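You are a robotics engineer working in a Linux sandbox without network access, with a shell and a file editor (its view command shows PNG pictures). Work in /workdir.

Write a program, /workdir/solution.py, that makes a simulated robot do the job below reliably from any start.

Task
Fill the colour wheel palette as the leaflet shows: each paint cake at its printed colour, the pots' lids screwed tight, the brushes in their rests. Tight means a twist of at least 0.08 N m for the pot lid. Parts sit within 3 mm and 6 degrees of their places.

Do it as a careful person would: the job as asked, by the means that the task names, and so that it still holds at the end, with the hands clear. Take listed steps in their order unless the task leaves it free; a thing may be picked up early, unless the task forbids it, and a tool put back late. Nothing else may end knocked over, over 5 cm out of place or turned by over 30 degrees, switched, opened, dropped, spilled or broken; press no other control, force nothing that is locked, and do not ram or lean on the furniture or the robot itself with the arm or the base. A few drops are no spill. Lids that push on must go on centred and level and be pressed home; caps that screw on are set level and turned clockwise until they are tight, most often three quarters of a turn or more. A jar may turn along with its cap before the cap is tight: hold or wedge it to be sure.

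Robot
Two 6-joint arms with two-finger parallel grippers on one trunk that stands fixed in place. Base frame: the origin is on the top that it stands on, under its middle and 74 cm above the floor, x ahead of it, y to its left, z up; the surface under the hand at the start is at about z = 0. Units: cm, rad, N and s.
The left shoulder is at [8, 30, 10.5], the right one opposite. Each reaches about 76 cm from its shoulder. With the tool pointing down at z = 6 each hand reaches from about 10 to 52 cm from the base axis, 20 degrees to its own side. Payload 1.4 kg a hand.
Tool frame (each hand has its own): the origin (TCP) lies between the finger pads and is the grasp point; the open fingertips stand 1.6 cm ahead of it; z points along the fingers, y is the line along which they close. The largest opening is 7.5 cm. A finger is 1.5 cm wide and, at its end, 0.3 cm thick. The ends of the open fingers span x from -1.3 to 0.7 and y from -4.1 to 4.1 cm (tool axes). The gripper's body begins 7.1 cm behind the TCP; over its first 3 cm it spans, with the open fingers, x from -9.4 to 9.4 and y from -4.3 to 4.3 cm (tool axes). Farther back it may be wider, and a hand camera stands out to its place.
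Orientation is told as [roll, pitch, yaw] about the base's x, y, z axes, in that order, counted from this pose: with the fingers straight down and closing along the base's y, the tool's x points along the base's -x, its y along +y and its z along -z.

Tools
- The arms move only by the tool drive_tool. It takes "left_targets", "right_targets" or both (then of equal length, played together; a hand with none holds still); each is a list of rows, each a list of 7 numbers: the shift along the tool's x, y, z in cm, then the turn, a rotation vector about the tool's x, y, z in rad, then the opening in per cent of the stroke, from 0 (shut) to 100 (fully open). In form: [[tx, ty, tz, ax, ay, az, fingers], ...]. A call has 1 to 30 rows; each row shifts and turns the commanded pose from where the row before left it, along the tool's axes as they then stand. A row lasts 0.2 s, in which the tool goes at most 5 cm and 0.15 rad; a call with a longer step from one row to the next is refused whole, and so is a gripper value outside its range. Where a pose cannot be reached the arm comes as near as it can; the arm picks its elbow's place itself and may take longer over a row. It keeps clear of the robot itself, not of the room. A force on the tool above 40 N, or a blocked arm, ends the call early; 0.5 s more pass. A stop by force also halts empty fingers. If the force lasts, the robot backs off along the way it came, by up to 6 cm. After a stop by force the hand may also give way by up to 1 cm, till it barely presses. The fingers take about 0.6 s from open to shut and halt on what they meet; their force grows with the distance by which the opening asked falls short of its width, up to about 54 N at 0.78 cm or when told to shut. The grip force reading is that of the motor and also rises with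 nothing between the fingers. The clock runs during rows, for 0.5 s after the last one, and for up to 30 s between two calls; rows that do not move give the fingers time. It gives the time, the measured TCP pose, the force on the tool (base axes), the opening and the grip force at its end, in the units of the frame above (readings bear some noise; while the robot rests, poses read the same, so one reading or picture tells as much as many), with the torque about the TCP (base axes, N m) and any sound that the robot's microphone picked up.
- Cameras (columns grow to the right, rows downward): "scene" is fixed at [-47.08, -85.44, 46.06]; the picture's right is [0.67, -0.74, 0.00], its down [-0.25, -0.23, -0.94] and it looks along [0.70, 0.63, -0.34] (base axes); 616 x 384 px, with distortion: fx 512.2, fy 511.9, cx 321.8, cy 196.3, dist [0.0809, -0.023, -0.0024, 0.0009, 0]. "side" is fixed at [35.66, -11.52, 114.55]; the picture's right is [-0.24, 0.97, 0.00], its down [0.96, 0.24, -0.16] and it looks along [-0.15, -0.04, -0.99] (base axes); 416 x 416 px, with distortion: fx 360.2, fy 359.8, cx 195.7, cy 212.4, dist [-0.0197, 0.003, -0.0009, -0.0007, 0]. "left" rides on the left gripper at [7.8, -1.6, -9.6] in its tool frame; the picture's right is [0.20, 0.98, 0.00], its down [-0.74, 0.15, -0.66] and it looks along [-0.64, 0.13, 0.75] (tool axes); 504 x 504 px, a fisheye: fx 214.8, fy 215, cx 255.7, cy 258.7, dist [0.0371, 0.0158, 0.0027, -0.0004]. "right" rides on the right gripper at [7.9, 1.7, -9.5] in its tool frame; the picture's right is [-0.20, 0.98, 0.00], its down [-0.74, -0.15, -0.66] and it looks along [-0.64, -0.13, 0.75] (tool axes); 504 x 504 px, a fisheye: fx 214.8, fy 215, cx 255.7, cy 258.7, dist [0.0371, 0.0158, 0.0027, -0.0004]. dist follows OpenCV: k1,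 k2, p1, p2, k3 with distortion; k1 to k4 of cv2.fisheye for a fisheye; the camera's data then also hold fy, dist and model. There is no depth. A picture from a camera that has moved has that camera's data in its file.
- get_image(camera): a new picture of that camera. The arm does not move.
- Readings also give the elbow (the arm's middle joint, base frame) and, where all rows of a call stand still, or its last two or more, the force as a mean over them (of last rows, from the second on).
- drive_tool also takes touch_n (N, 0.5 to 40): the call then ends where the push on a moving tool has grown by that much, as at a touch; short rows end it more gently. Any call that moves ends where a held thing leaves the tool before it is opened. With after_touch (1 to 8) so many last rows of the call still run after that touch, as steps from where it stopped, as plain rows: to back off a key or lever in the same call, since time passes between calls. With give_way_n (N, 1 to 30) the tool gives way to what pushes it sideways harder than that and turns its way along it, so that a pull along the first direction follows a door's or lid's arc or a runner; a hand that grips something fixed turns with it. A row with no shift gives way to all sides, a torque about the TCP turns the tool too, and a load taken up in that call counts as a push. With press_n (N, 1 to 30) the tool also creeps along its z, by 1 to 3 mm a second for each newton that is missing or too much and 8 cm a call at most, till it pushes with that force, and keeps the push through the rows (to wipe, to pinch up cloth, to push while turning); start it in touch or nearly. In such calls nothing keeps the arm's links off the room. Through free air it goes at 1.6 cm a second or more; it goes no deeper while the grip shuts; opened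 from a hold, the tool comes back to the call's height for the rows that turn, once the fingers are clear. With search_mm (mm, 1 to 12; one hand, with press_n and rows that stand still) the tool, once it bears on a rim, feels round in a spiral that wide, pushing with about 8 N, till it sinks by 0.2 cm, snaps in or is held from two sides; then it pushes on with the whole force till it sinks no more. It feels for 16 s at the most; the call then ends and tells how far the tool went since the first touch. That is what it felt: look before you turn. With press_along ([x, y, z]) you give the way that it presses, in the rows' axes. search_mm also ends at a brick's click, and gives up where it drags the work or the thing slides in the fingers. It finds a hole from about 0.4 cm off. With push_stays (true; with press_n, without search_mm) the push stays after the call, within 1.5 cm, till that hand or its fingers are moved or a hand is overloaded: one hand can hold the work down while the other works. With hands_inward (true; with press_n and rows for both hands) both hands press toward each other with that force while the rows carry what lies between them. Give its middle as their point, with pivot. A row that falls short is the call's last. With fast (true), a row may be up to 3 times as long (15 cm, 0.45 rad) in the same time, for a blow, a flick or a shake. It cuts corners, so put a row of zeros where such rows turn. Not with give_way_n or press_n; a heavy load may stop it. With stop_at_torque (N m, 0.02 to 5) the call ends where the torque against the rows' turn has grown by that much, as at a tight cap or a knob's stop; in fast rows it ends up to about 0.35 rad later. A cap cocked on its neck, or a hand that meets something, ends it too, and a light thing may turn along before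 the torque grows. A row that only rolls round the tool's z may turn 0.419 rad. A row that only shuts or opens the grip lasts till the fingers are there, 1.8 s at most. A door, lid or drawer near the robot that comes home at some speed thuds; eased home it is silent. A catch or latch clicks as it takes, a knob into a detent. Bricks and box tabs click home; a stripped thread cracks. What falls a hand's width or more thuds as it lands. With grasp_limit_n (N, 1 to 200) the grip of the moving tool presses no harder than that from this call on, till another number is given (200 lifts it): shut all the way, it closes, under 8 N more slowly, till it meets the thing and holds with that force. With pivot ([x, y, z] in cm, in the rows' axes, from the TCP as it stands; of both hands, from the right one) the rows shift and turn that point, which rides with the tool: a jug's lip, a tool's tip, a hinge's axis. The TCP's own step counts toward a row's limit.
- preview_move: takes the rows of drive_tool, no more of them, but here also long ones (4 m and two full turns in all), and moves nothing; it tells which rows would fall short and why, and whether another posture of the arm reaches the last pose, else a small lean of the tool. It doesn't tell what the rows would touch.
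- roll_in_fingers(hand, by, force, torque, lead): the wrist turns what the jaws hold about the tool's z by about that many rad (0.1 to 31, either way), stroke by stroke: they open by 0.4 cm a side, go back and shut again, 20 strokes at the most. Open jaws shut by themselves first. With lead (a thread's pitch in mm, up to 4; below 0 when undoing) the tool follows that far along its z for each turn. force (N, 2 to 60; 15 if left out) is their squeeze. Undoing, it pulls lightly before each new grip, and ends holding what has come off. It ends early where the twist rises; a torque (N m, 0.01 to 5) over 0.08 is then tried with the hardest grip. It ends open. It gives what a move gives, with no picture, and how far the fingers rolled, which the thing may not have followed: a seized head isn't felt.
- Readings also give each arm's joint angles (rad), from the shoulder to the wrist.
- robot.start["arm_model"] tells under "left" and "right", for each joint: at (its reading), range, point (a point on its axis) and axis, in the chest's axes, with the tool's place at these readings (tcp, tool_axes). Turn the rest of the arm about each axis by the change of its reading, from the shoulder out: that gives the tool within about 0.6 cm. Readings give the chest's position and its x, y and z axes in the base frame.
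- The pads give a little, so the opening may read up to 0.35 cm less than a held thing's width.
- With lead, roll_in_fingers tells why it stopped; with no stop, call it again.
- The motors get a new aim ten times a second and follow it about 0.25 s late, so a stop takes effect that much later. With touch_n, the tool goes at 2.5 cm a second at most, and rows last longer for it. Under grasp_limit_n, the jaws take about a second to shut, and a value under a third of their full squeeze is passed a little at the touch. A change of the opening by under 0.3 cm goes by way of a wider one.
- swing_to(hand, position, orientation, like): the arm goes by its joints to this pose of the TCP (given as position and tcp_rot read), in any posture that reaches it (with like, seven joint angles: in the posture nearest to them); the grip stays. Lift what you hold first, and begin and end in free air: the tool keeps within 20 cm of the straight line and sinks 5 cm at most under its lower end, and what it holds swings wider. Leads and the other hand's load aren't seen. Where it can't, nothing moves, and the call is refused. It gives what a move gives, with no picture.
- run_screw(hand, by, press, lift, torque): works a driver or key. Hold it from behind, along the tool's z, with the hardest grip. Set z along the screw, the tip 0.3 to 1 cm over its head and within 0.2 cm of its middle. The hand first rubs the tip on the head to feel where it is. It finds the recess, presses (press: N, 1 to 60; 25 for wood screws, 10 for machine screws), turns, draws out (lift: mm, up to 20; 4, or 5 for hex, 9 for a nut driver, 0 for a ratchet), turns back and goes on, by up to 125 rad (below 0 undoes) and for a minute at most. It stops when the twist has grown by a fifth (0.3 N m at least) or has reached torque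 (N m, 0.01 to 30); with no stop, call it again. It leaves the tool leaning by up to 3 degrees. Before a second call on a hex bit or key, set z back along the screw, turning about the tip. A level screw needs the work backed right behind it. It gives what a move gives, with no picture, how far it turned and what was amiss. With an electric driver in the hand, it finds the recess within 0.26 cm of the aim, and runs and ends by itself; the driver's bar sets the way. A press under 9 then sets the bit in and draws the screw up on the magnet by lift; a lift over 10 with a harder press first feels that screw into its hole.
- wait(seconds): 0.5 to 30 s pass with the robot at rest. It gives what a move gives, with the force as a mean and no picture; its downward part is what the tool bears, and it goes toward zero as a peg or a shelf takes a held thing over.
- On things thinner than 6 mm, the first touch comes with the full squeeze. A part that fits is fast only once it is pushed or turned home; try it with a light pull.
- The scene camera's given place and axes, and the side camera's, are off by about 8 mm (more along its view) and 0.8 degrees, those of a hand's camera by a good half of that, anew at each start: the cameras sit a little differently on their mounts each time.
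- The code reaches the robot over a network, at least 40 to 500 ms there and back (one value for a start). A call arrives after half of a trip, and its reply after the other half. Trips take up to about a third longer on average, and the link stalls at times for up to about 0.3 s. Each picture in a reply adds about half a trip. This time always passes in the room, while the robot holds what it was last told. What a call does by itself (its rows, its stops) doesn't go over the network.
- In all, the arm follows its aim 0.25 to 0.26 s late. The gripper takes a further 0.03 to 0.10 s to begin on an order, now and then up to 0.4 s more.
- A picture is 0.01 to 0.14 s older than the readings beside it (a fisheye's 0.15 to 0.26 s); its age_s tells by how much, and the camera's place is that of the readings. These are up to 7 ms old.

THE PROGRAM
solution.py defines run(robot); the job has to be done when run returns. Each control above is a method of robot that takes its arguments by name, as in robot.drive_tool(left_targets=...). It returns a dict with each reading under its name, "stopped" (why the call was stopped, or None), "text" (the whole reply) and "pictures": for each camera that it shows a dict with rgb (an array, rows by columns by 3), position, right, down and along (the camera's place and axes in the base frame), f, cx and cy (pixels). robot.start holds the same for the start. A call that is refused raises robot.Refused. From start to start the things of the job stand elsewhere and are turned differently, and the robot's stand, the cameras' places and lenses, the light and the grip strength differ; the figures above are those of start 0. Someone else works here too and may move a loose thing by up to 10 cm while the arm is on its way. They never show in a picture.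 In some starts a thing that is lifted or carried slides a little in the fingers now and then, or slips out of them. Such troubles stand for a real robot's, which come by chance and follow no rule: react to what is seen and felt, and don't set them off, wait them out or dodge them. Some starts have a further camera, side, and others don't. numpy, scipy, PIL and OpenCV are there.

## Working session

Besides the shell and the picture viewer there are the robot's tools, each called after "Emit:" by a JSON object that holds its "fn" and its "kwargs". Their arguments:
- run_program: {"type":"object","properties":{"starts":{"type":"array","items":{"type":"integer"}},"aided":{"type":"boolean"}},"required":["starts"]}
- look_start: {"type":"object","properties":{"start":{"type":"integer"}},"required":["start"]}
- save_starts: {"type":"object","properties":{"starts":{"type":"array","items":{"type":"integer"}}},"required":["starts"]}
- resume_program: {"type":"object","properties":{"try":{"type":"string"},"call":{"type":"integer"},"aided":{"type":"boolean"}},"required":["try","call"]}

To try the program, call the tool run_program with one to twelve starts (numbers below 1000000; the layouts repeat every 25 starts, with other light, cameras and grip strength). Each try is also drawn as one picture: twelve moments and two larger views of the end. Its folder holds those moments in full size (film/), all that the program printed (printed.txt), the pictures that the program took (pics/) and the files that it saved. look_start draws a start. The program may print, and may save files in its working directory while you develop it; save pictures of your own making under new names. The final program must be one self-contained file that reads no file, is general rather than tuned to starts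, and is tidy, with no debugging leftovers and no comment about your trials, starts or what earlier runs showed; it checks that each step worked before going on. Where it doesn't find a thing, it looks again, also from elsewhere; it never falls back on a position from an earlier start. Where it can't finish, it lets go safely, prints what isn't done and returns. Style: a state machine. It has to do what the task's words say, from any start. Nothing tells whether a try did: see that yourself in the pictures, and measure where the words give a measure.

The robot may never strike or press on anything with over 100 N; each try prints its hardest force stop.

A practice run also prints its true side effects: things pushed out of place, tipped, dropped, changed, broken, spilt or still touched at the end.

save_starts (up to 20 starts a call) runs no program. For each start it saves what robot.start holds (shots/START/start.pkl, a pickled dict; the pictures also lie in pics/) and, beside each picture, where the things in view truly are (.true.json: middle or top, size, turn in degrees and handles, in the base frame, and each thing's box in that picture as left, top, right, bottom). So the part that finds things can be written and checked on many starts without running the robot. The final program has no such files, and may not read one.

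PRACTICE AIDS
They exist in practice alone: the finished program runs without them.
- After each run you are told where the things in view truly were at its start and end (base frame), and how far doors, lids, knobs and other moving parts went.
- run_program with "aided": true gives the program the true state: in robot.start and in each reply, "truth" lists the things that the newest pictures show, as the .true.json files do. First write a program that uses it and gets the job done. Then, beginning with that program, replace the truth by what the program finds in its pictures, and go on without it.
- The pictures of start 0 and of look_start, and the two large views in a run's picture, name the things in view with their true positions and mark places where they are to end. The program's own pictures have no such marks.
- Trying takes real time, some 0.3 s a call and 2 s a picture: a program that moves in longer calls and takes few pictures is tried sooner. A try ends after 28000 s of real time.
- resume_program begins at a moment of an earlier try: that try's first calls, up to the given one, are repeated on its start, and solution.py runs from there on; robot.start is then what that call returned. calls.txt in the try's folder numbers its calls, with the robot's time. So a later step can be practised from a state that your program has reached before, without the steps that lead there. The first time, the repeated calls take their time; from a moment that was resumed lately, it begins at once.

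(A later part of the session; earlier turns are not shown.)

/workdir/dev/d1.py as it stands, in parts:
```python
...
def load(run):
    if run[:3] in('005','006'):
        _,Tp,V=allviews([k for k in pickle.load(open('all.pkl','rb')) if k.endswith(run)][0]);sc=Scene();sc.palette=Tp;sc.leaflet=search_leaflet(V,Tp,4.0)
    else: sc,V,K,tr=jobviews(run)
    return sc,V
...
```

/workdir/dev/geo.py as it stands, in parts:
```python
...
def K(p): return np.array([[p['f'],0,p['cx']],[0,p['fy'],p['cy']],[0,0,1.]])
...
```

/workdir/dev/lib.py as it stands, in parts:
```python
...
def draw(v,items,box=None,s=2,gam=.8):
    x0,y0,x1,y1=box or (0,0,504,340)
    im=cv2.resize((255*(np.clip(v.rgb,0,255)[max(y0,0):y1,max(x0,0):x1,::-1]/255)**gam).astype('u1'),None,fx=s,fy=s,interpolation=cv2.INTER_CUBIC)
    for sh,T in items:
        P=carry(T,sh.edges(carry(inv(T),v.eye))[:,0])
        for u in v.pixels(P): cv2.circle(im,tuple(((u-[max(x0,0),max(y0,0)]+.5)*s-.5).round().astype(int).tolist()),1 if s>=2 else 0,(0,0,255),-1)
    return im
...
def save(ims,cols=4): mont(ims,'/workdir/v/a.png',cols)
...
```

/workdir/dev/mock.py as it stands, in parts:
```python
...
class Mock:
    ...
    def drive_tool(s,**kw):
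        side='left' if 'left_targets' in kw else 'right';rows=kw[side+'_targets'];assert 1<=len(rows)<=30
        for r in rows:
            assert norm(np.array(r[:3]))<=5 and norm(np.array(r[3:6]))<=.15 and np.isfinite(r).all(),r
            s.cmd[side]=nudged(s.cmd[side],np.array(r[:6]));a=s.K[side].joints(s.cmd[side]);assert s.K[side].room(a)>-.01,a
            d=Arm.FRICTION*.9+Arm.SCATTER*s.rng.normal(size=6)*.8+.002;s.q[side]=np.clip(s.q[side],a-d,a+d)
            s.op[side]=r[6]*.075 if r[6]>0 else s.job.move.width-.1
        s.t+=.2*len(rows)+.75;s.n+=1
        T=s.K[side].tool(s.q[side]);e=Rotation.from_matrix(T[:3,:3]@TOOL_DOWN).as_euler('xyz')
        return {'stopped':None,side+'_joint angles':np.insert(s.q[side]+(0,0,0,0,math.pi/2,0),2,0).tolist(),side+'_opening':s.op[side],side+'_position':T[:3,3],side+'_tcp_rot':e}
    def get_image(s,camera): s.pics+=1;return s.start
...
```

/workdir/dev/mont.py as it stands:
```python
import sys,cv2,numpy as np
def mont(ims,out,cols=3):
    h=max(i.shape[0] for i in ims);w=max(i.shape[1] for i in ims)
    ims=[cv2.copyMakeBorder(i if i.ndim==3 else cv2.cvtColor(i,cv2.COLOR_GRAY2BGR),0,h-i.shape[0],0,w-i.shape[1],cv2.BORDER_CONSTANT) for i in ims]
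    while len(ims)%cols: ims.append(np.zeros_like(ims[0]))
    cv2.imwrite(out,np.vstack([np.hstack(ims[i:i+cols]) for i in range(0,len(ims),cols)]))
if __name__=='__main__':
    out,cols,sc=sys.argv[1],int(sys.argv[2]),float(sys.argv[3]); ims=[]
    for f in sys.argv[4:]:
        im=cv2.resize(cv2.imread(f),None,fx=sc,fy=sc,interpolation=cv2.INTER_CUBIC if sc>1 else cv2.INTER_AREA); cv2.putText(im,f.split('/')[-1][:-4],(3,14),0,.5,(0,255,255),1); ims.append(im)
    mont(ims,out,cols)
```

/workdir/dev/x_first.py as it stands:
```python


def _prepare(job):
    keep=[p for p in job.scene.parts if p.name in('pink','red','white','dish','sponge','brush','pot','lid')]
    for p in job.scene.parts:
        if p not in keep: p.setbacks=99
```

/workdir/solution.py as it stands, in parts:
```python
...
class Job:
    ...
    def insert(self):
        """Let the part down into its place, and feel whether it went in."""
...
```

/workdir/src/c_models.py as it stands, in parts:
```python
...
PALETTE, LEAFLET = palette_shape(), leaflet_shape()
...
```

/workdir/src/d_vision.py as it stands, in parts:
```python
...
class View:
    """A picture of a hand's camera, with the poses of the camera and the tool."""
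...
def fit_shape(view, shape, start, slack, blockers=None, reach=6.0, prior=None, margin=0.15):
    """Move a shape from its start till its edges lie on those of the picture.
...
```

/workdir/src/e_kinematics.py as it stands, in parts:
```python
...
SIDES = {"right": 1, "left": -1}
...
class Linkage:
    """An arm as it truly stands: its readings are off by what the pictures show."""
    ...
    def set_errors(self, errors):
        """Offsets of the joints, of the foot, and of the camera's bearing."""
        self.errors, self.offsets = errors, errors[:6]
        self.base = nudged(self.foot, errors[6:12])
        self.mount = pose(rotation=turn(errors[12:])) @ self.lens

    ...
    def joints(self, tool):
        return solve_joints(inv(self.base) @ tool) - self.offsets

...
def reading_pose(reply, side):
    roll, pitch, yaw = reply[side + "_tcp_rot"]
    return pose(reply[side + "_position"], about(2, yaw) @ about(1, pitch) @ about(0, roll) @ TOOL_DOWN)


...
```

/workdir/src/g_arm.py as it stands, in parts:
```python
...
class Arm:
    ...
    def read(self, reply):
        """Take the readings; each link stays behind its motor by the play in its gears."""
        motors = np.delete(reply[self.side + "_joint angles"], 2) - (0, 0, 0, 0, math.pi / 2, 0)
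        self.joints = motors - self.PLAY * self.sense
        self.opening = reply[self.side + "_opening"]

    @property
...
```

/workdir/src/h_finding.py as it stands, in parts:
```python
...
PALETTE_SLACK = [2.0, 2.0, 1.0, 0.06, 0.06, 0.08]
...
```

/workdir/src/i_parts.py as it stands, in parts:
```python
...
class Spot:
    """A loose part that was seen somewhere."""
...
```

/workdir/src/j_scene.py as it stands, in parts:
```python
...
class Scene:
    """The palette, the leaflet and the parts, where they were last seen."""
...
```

```bash
cd /workdir; cat runs/010_start100/trace.txt; ls runs/010_start100 runs/010_start100/pics | head -70; cat >> dev/lib.py <<'E'
class Run:
    """a logged run: views (aimed by the calibration of the next state snapshot), snapshots, notes"""
    def __init__(s,name):
        s.dir=glob.glob('/workdir/runs/'+name+'*')[0];s.L=L=pickle.load(open(s.dir+'/log.pkl','rb'))
        fs=[f for f in sorted(glob.glob(s.dir+'/pics/*.png')) if '/000_' not in f];s.states=[kw for n,kw,r in L if n=='state'];s.notes=[kw for n,kw,r in L if n=='note']
        s.V=[];st=None;last=None;s.calls={r['n']:(n,kw,r) for n,kw,r in L if r and 'n' in r};s.fs=fs
        for n,kw,r in L:
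            if n=='state': st=kw
            if n=='get_image': last=r
            if n=='view': s.V.append(dict(kw,state=st,file=fs[len(s.V)],truth=last.get('truth',[]),t=last.get('time_s')))
        s.byn={v['n']:k for k,v in enumerate(s.V)}
    def link(s,side,snap=None):
        a=(snap or s.states[-1]['snap'])['arms'][side];K=Linkage(side);K.lens=a['lens'];K.set_errors(a['errors']);return K
    def view(s,k):
        d=s.V[k];p=geo.load(d['file']);v=View(p,d['side'],s.link(d['side']),d['joints'],d['opening']);v.pic=p;v.d=d;v.hold=d['hold'];v.snap=d['state']['snap'];return v
    def at(s,n): return s.view(s.byn[n])
    def scene(s,snap):
        sc=Scene();sc.palette,sc.leaflet,sc.stand,sc.cleared=snap['palette'],snap['leaflet'],snap['stand'],list(snap['cleared'])
        for p,d in zip(sc.parts,snap['parts']): p.__dict__.update({k:v for k,v in d.items() if k not in('kind','under')})
        for d in snap['spots']: o=Spot.__new__(Spot);o.__dict__.update(d);o.kind=globals()[d['kind'][1]];sc.spots.append(o)
        return sc
E
cd dev; cat > t.py <<'E'
from lib import *
R=Run('010_start100');P=R.states[-1]['snap']['palette'];print(P)
ims=[]
for k in range(4,12):
    v=R.view(k);f=fit_shape(v,PALETTE,P,PALETTE_SLACK,None,6.);print(k,v.side,v.joints,f.share,f.count)
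    ims.append(draw(v,[(PALETTE,P)],(0,0,504,504),1))
save(ims)
E
python t.py
```

```text
0 0 find_palette None right
2 4 calibrate None right
13 27 find_leaflet None right
13 27 calibrate None right
45 116    !! Setback('the left camera does not make out the palette')
runs/010_start100:
calls.txt
film
film.png
log.pkl
pics
printed.txt
solution.py
trace.txt

runs/010_start100/pics:
000_left.json
000_left.png
000_right.json
000_right.png
000_scene.json
000_scene.png
000_side.json
000_side.png
002_right.json
002_right.png
005_right.json
005_right.png
007_right.json
007_right.png
010_right.json
010_right.png
012_right.json
012_right.png
016_right.json
016_right.png
021_left.json
021_left.png
024_left.json
024_left.png
026_left.json
026_left.png
029_left.json
029_left.png
032_left.json
032_left.png
035_left.json
035_left.png
038_left.json
038_left.png
041_left.json
041_left.png
043_left.json
043_left.png
046_left.json
046_left.png
049_left.json
049_left.png
051_left.json
051_left.png
054_left.json
054_left.png
056_left.json
056_left.png
059_left.json
059_left.png
[[  0.032   0.999   0.     31.863]
 [ -0.999   0.032   0.    -18.555]
 [  0.      0.      1.      0.   ]
 [  0.      0.      0.      1.   ]]
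4 right [ 0.022 -0.442  2.271  0.618 -0.435  1.276] 0.9014722536806342 796
5 right [ 1.256 -0.58   2.385  1.085  0.257 -1.265] 0.9264516129032258 718
6 left [ 0.733  0.397  1.559  0.67  -0.335  0.739] 0.0 0
7 left [ 0.925  0.868  0.465  1.295  0.075 -0.627] 0.0 0
8 left [ 1.468  0.249  1.575  0.995  0.39  -1.341] 0.0 0
9 left [0.894 0.571 0.957 1.092 0.172 1.568] 0.0 0
10 left [ 0.999  0.504  1.135  1.007 -0.197 -0.533] 0.0 0
11 left [ 0.662  0.116  1.577  1.169 -0.146  1.592] 0.0 0
```

View /workdir/v/a.png

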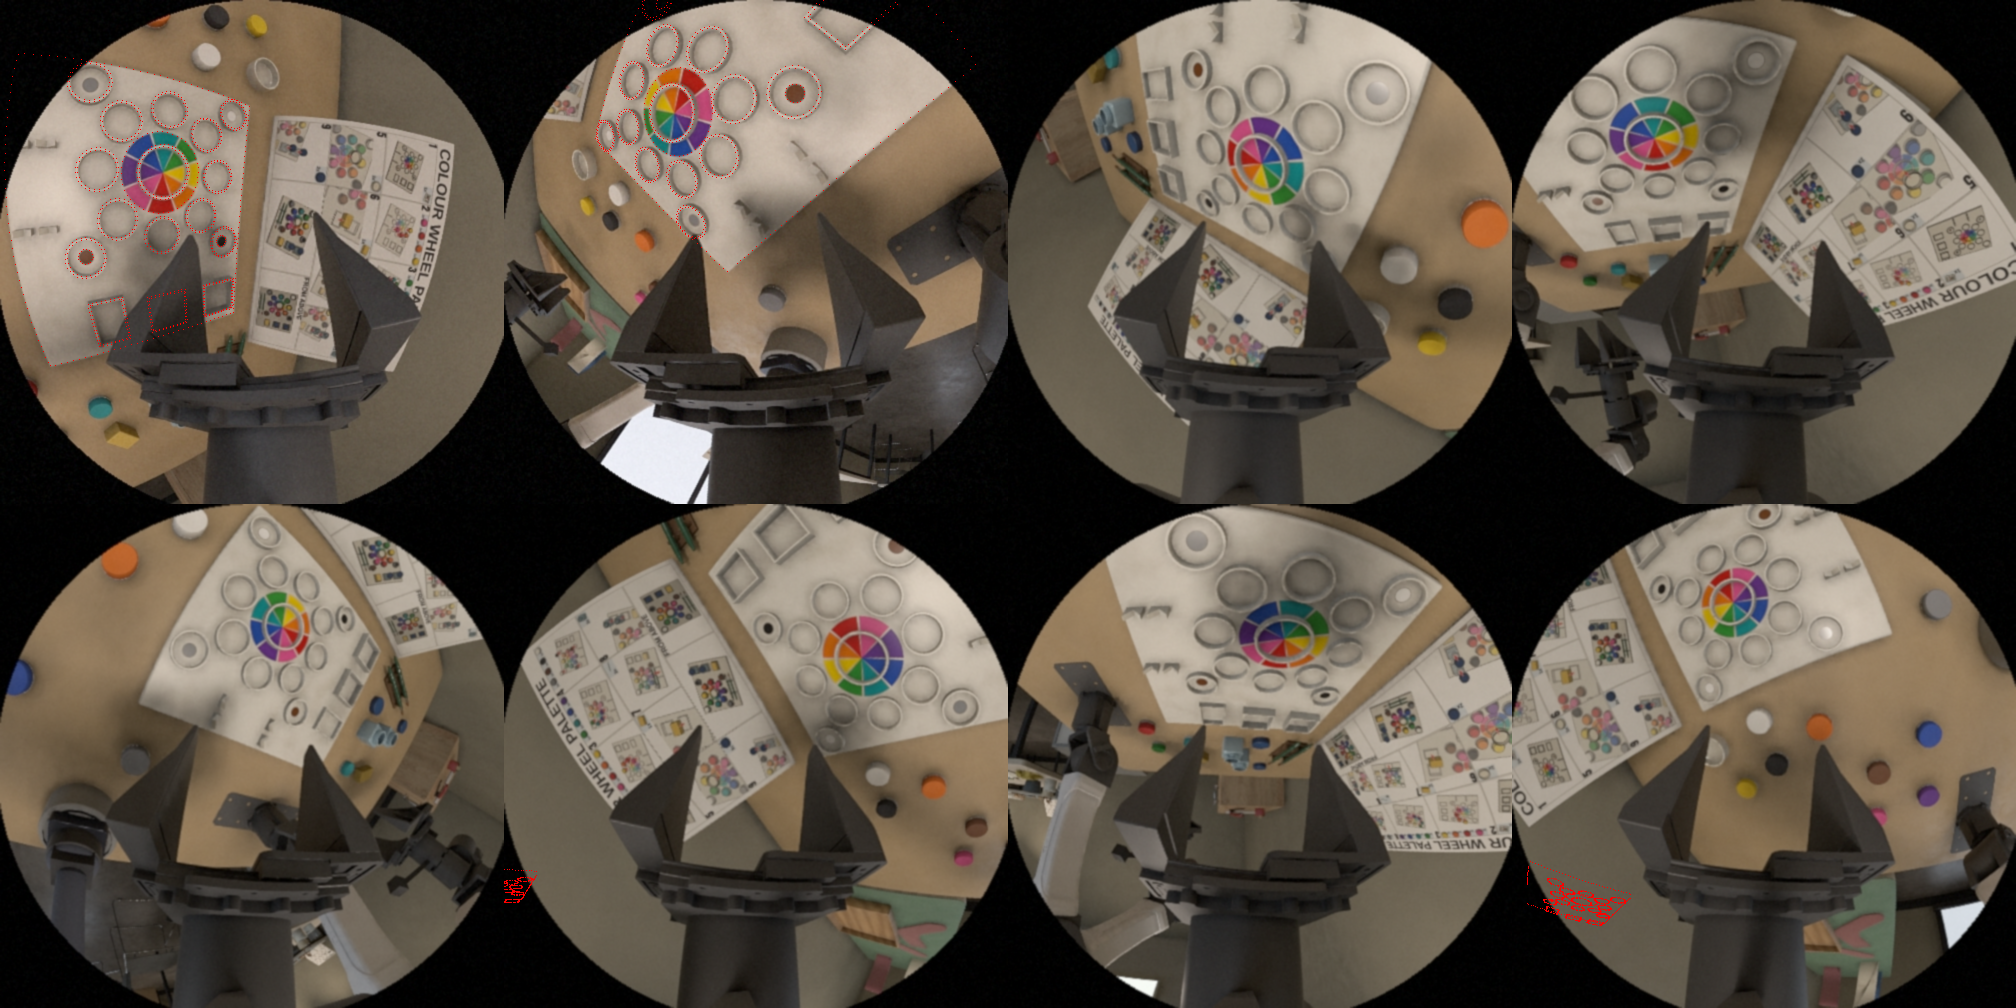

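```bash
cd /workdir/dev; cat > t.py <<'E'
from lib import *
R=Run('010_start100')
for side in SIDES:
  K=Linkage(side)
  for n in (5,12,21,29,40):
    r=R.calls[n][2];print(side,n,K.joints(reading_pose(r,side)),np.delete(r[side+'_joint angles'],2)-(0,0,0,0,math.pi/2,0))
print([ (j['at'],j['axis'],j['range']) for j in R.L[0][2]['arm_model']['left']['joints']] if 'joints' in R.L[0][2]['arm_model']['left'] else R.L[0][2]['arm_model']['left'])
E
python t.py
```

```text
right 5 [-0.84  -0.952  2.55   1.133 -0.665  0.924] [-0.836 -0.955  2.552  1.133 -0.663  0.929]
right 12 [ 1.258 -0.58   2.384  1.088  0.26  -1.265] [ 1.258 -0.581  2.386  1.087  0.26  -1.267]Traceback (most recent call last):
  File "/workdir/dev/t.py", line 6, in <module>
    r=R.calls[n][2];print(side,n,K.joints(reading_pose(r,side)),np.delete(r[side+'_joint angles'],2)-(0,0,0,0,math.pi/2,0))
                                          ~~~~~~~~~~~~^^^^^^^^
  File "/workdir/src/e_kinematics.py", line 73, in reading_pose
    roll, pitch, yaw = reply[side + "_tcp_rot"]
                       ~~~~~^^^^^^^^^^^^^^^^^^^
KeyError: 'right_tcp_rot'
```

```bash
cd /workdir/dev; cat > t.py <<'E'
from lib import *
R=Run('010_start100')
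K=Linkage('left')
for n,(a,kw,r) in R.calls.items():
    if 'left_targets' in kw and n<30: print(n,K.joints(reading_pose(r,'left')),np.delete(r['left_joint angles'],2)-(0,0,0,0,math.pi/2,0))
print(R.L[0][2]['arm_model'])
E
python t.py
```

```text
16 [-0.731  0.396  1.559  0.67   0.332 -0.737] [ 0.731  0.396  1.56   0.668 -0.332  0.738]
18 [-0.923  0.872  0.456  1.302 -0.079  0.63 ] [ 0.923  0.869  0.464  1.297  0.078 -0.628]
20 [-1.467  0.249  1.573  0.996 -0.386  1.338] [ 1.466  0.248  1.576  0.993  0.387 -1.339]
22 [-0.892  0.572  0.957  1.094 -0.169 -1.564] [0.892 0.572 0.956 1.094 0.169 1.566]
24 [-0.996  0.503  1.134  1.007  0.193  0.534] [ 0.997  0.503  1.136  1.005 -0.194 -0.534]
26 [-0.661  0.115  1.577  1.173  0.141 -1.59 ] [ 0.66   0.115  1.578  1.171 -0.143  1.59 ]
28 [-1.256  0.687  1.116  1.093 -0.287  1.15 ] [ 1.257  0.686  1.119  1.091  0.286 -1.15 ]
{'left': {'at': [0.0096, 0.4379, 0.0, 1.33378, 1.38178, 1.5591, 0.01466], 'range': [[-2.58309, 3.01942], [-1.53589, 2.05949], [0.0, 0.0], [0.03491, 3.05433], [-1.53589, 1.53589], [0.03491, 3.10669], [-2.05949, 2.05949]], 'point': [[6.0, 30.0, -4.09], [8.0, 29.98, 0.0], [8.0, 29.98, 0.0], [19.19, 29.87, 23.91], [44.4, 29.63, 24.9], [48.26, 29.59, 17.46], [44.27, 29.59, 13.97]], 'axis': [[0.0, 0.0, -1.0], [0.0097, 1.0, 0.0], [0.0, 0.0, 0.0], [0.0097, 1.0, 0.0], [0.0097, 1.0, 0.0], [0.9999, -0.0097, -0.0118], [0.0119, 0.0116, 0.9999]], 'slides': [False, False, False, False, False, False, False], 'tcp': [39.71, 29.42, 0.93], 'tool_axes': [[-0.9999, -0.0049, 0.012], [-0.0051, 0.9999, -0.0116], [-0.0119, -0.0116, -0.9999]]}, 'right': {'at': [-1.09048, 0.38781, 0.0, 1.39242, 1.36153, 1.579, -1.07408], 'range': [[-2.58309, 3.01942], [-1.53589, 2.05949], [0.0, 0.0], [0.03491, 3.05433], [-1.53589, 1.53589], [0.03491, 3.10669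], [-2.05949, 2.05949]], 'point': [[6.0, -30.0, -4.09], [6.93, -31.77, 0.0], [6.93, -31.77, 0.0], [11.54, -40.63, 24.44], [23.19, -62.99, 25.22], [25.01, -66.49, 17.82], [23.16, -63.0, 14.29]], 'axis': [[0.0, 0.0, 1.0], [0.8868, 0.4621, 0.0], [0.0, 0.0, 0.0], [0.8868, 0.4621, 0.0], [0.8868, 0.4621, 0.0], [-0.4621, 0.8868, 0.0002], [-0.0074, -0.0037, -1.0]], 'slides': [False, False, False, False, False, False, False], 'tcp': [18.67, -62.98, 1.22], 'tool_axes': [[-0.9998, 0.0164, 0.0073], [0.0163, 0.9999, -0.0038], [-0.0074, -0.0037, -1.0]]}}
```

```bash
cd /workdir; python - <<'E'
p='src/g_arm.py';s=open(p).read()
s=s.replace('''        motors = np.delete(reply[self.side + "_joint angles"], 2) - (0, 0, 0, 0, math.pi / 2, 0)
        self.joints = motors - self.PLAY * self.sense
''','''        motors = np.delete(reply[self.side + "_joint angles"], 2) - (0, 0, 0, 0, math.pi / 2, 0)
        motors[[0, 4, 5]] *= SIDES[self.side]
        self.joints = motors - self.PLAY * self.sense
''')
open(p,'w').write(s)
p='dev/mock.py';s=open(p).read()
s=s.replace("np.insert(s.q[side]+(0,0,0,0,math.pi/2,0),2,0)","np.insert(s.q[side]*np.where([1,0,0,0,1,1],SIDES[side],1)+(0,0,0,0,math.pi/2,0),2,0)")
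open(p,'w').write(s)
E
cat src/[a-z]_*.py dev/x_first.py dev/hooks.py > solution.py; python -c "import ast;ast.parse(open('/workdir/solution.py').read())"
```

```text
(no output)
```

Emit:
{"fn": "run_program", "kwargs": {"starts": [100,101,119,120], "aided": true}}

```text
start 100: the program ran to its end; ended at 864 s after 399 calls; force stops 4, the hardest at 57 N; side effects: wheel leaflet is still touched; picture: runs/011_start100/film.png
truly, at the start (base frame, cm): colour wheel palette middle [31.7, -18.6, 1.3], turned -88.0 degrees; yellow paint cake middle [44.3, 13.0, 0.9], turned 129.0 degrees; orange paint cake middle [29.4, 6.1, 0.9], turned -100.0 degrees; red paint cake middle [13.3, -38.4, 0.9], turned -7.0 degrees; pink paint cake middle [24.4, 23.9, 0.9], turned 141.0 degrees; purple paint cake middle [15.5, 21.6, 0.9], turned -1.0 degrees; blue paint cake middle [14.9, 11.1, 0.9], turned 111.0 degrees; teal paint cake middle [22.0, -45.0, 0.9], turned 97.0 degrees; green paint cake middle [13.3, -49.4, 0.9], turned 43.0 degrees; white paint cake middle [37.2, 2.8, 0.9], turned -62.0 degrees; black paint cake middle [37.4, 10.0, 0.9], turned 84.0 degrees; brown paint cake middle [23.0, 15.2, 0.9], turned -107.0 degrees; grey paint cake middle [10.5, -4.7, 0.9], turned -102.0 degrees; mixing dish middle [47.2, 4.7, 1.0], turned -122.0 degrees; water pot middle [31.4, -44.6, 2.5], turned -94.0 degrees; water pot middle [34.0, -51.2, 2.5], turned -87.0 degrees
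truly, at the end (base frame, cm): colour wheel palette middle [31.7, -18.6, 1.3], turned -88.0 degrees; yellow paint cake middle [44.3, 13.0, 0.9], turned 129.0 degrees; orange paint cake middle [29.4, 6.1, 0.9], turned -100.0 degrees; red paint cake middle [12.6, -38.4, 0.9], turned -9.0 degrees; pink paint cake middle [28.7, -18.8, 2.1], turned 82.0 degrees; purple paint cake middle [15.5, 21.6, 0.9], turned -1.0 degrees; blue paint cake middle [14.9, 11.1, 0.9], turned 111.0 degrees; teal paint cake middle [22.0, -45.0, 0.9], turned 97.0 degrees; green paint cake middle [13.3, -49.4, 0.9], turned 43.0 degrees; white paint cake middle [42.2, -4.5, 2.1], turned -81.0 degrees; black paint cake middle [37.4, 10.0, 0.9], turned 84.0 degrees; brown paint cake middle [23.0, 15.2, 0.9], turned -107.0 degrees; grey paint cake middle [10.5, -4.7, 0.9], turned -102.0 degrees; mixing dish middle [33.8, -13.5, 2.2], turned -149.0 degrees; water pot middle [31.4, -44.6, 2.5], turned -94.0 degrees; water pot middle [34.0, -51.2, 2.5], turned -87.0 degrees
pink: it did not go into its place
pink: it did not go into its place
pink: it did not go into its place
red: the fingers did not get hold of it
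red: the fingers did not get hold of it
red: the fingers did not get hold of it
red: the fingers did not get hold of it
red: the fingers did not get hold of it
red: the fingers did not get hold of it
red: the fingers did not get hold of it
red: the fingers did not get hold of it
sponge: the fingers did not get hold of it
sponge: the fingers did not get hold of it
sponge: the fingers did not get hold of it
sponge: the fingers did not get hold of it
sponge: the fingers did not get hold of it
sponge: the fingers did not get hold of it
sponge: the fingers did not get hold of it
sponge: the fingers did not get hold of it
brush: the fingers did not get hold of it
brush: no hand can take it to its place
brush: no hand can take it to its place
brush: the right arm was stopped: stopped in row 4 (right hand): the force on the tool passed its limit at 57 N (the readings are from after the stop); the commanded pose is now the measured one
brush: the right arm was stopped: stopped in row 6 (right hand): the force on the tool passed its limit at 46 N (the readings are from after the stop); the commanded pose is now the measured one
brush: the right arm was stopped: stopped in row 10 (right hand): the force on the tool passed its limit at 53 N (the readings are from after the stop); the commanded pose is now the measured one
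brush: the right arm was stopped: stopped in row 9 (right hand): the force on the tool passed its limit at 47 N (the readings are from after the stop); the commanded pose is now the measured one
real 1351 cpu 183 calls 399 pics 96

start 101: the program ran to its end; ended at 717 s after 437 calls; force stops 0; side effects: none; picture: runs/011_start101/film.png
truly, at the start (base frame, cm): colour wheel palette middle [36.3, -18.8, 1.3], turned -89.0 degrees; yellow paint cake middle [34.5, 11.2, 0.9], turned -86.0 degrees; orange paint cake middle [19.2, 5.3, 0.9], turned 122.0 degrees; red paint cake middle [21.3, -46.8, 0.9], turned -77.0 degrees; pink paint cake middle [24.3, 21.6, 0.9], turned -64.0 degrees; purple paint cake middle [11.1, 11.4, 0.9], turned 12.0 degrees; blue paint cake middle [27.9, 2.5, 0.9], turned -66.0 degrees; teal paint cake middle [28.0, -52.4, 0.9], turned 78.0 degrees; green paint cake middle [15.1, -52.2, 0.9], turned -94.0 degrees; white paint cake middle [42.2, 8.9, 0.9], turned -101.0 degrees; black paint cake middle [45.1, 16.4, 0.9], turned -72.0 degrees; brown paint cake middle [23.3, 13.9, 0.9], turned -90.0 degrees; grey paint cake middle [12.3, -9.3, 0.9], turned 69.0 degrees; mixing dish middle [57.1, 15.8, 1.0], turned 159.0 degrees; water pot middle [28.1, -44.4, 2.5], turned -77.0 degrees; water pot middle [12.7, -44.3, 2.5], turned -87.0 degrees
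truly, at the end (base frame, cm): colour wheel palette middle [36.3, -18.8, 1.3], turned -89.0 degrees; yellow paint cake middle [34.5, 11.2, 0.9], turned -86.0 degrees; orange paint cake middle [19.2, 5.3, 0.9], turned 122.0 degrees; red paint cake middle [38.5, -21.0, 2.1], turned 15.0 degrees; pink paint cake middle [33.4, -18.9, 2.1], turned -111.0 degrees; purple paint cake middle [11.1, 11.4, 0.9], turned 12.0 degrees; blue paint cake middle [27.9, 2.5, 0.9], turned -66.0 degrees; teal paint cake middle [28.0, -52.4, 0.9], turned 78.0 degrees; green paint cake middle [15.1, -52.2, 0.9], turned -94.0 degrees; white paint cake middle [47.1, -4.8, 2.1], turned -166.0 degrees; black paint cake middle [45.1, 16.4, 0.9], turned -72.0 degrees; brown paint cake middle [23.3, 13.9, 0.9], turned -90.0 degrees; grey paint cake middle [12.3, -9.3, 0.9], turned 69.0 degrees; mixing dish middle [38.5, -13.8, 2.2], turned 113.0 degrees; water pot middle [46.5, -30.5, 3.7], turned 1.0 degrees; water pot middle [38.7, -30.6, 3.7], turned 1.0 degrees
pink: it is no longer where it was seen
pink: it is no longer where it was seen
white: it is no longer where it was seen
white: it did not go into its place
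white: it did not go into its place
sponge: it did not go into its place
sponge: it did not go into its place
brush: it is no longer where it was seen
not done: orange, yellow, green, teal, blue, purple, grey, brown, black
real 1301 cpu 98 calls 437 pics 96

start 119: the program ran to its end; ended at 613 s after 226 calls; force stops 0; side effects: cake white is still touched; picture: runs/011_start119/film.png
truly, at the start (base frame, cm): colour wheel palette middle [35.2, -17.6, 1.3], turned -94.0 degrees; yellow paint cake middle [45.3, 3.9, 0.9], turned -81.0 degrees; orange paint cake middle [39.9, 10.5, 0.9], turned -72.0 degrees; red paint cake middle [20.7, -49.4, 0.9], turned 94.0 degrees; pink paint cake middle [27.4, 17.4, 0.9], turned -78.0 degrees; purple paint cake middle [8.2, 7.0, 0.9], turned 9.0 degrees; blue paint cake middle [22.9, 8.0, 0.9], turned -86.0 degrees; teal paint cake middle [15.4, -40.6, 0.9], turned 179.0 degrees; green paint cake middle [33.3, -65.5, 0.9], turned -122.0 degrees; white paint cake middle [32.3, 5.6, 0.9], turned 93.0 degrees; black paint cake middle [41.9, 19.1, 0.9], turned 42.0 degrees; brown paint cake middle [14.7, -0.1, 0.9], turned -87.0 degrees; grey paint cake middle [16.1, 11.4, 0.9], turned -151.0 degrees; mixing dish middle [21.1, 27.4, 1.0], turned 43.0 degrees; water pot middle [25.1, -40.4, 2.5], turned -99.0 degrees; water pot middle [27.6, -51.6, 2.5], turned -103.0 degrees
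truly, at the end (base frame, cm): colour wheel palette middle [35.2, -17.7, 1.3], turned -94.0 degrees; yellow paint cake middle [45.3, 3.9, 0.9], turned -81.0 degrees; orange paint cake middle [39.9, 10.5, 0.9], turned -72.0 degrees; red paint cake middle [37.3, -20.1, 2.1], turned 150.0 degrees; pink paint cake middle [32.3, -17.5, 2.1], turned -124.0 degrees; purple paint cake middle [8.2, 7.0, 0.9], turned 9.0 degrees; blue paint cake middle [22.9, 8.0, 0.9], turned -86.0 degrees; teal paint cake middle [15.4, -40.6, 0.9], turned 179.0 degrees; green paint cake middle [33.3, -65.5, 0.9], turned -122.0 degrees; white paint cake middle [46.5, -3.9, 2.8], turned 77.0 degrees; black paint cake middle [41.9, 19.1, 0.9], turned 42.0 degrees; brown paint cake middle [14.7, -0.1, 0.9], turned -87.0 degrees; grey paint cake middle [16.1, 11.4, 0.9], turned -151.0 degrees; mixing dish middle [21.1, 27.4, 1.0], turned 43.0 degrees; water pot middle [25.1, -40.4, 2.5], turned -99.0 degrees; water pot middle [27.6, -51.6, 2.5], turned -103.0 degrees
pink: it is no longer where it was seen
pink: the right arm was stopped: stopped in row 4 (right hand): the held thing left the tool; the commanded pose is now the measured one
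white: it is no longer where it was seen
white: no clear way for the arm
white: the palette is not to be made out
white: the palette is not to be made out
white: the palette is not to be made out
white: the palette is not to be made out
white: the palette is not to be made out
white: the palette is not to be made out
white: the palette is not to be made out
white: the palette is not to be made out
white: the palette is not to be made out
real 1026 cpu 198 calls 226 pics 82

start 120: the program ran to its end; ended at 888 s after 486 calls; force stops 0; side effects: none; picture: runs/011_start120/film.png
truly, at the start (base frame, cm): colour wheel palette middle [31.3, -14.5, 1.3], turned 87.0 degrees; yellow paint cake middle [35.4, 17.8, 0.9], turned -34.0 degrees; orange paint cake middle [16.6, 8.6, 0.9], turned -111.0 degrees; red paint cake middle [18.4, -37.0, 0.9], turned 13.0 degrees; pink paint cake middle [34.3, 26.4, 0.9], turned -91.0 degrees; purple paint cake middle [24.2, 30.2, 0.9], turned -97.0 degrees; blue paint cake middle [13.1, 16.4, 0.9], turned -99.0 degrees; teal paint cake middle [19.3, -45.2, 0.9], turned -140.0 degrees; green paint cake middle [10.5, -47.1, 0.9], turned -47.0 degrees; white paint cake middle [30.3, 10.4, 0.9], turned 46.0 degrees; black paint cake middle [22.7, 23.1, 0.9], turned 120.0 degrees; brown paint cake middle [29.2, 17.6, 0.9], turned -83.0 degrees; grey paint cake middle [22.6, 14.6, 0.9], turned -99.0 degrees; mixing dish middle [44.3, 27.1, 1.0], turned 15.0 degrees; water pot middle [26.8, -36.8, 2.5], turned -74.0 degrees; water pot middle [29.3, -53.0, 2.5], turned 127.0 degrees
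truly, at the end (base frame, cm): colour wheel palette middle [31.3, -14.5, 1.3], turned 87.0 degrees; yellow paint cake middle [35.4, 17.8, 0.9], turned -34.0 degrees; orange paint cake middle [16.6, 8.6, 0.9], turned -111.0 degrees; red paint cake middle [29.3, -12.2, 2.1], turned 91.0 degrees; pink paint cake middle [34.2, -14.5, 2.1], turned -137.0 degrees; purple paint cake middle [24.2, 30.2, 0.9], turned -97.0 degrees; blue paint cake middle [13.1, 16.4, 0.9], turned -99.0 degrees; teal paint cake middle [19.3, -45.2, 0.9], turned -140.0 degrees; green paint cake middle [10.5, -47.1, 0.9], turned -47.0 degrees; white paint cake middle [19.6, -27.8, 2.1], turned -38.0 degrees; black paint cake middle [22.7, 23.1, 0.9], turned 120.0 degrees; brown paint cake middle [29.2, 17.6, 0.9], turned -83.0 degrees; grey paint cake middle [22.6, 14.6, 0.9], turned -99.0 degrees; mixing dish middle [28.8, -19.5, 2.2], turned -49.0 degrees; water pot middle [21.9, -2.3, 3.7], turned -93.0 degrees; water pot middle [29.7, -2.7, 3.7], turned 178.0 degrees
red: the right arm was stopped: stopped in row 4 (right hand): the held thing left the tool; the commanded pose is now the measured one
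dish: it is no longer where it was seen
dish: it did not go into its place
not done: red, orange, yellow, green, teal, blue, purple, grey, brown, black
real 1541 cpu 166 calls 486 pics 114
```

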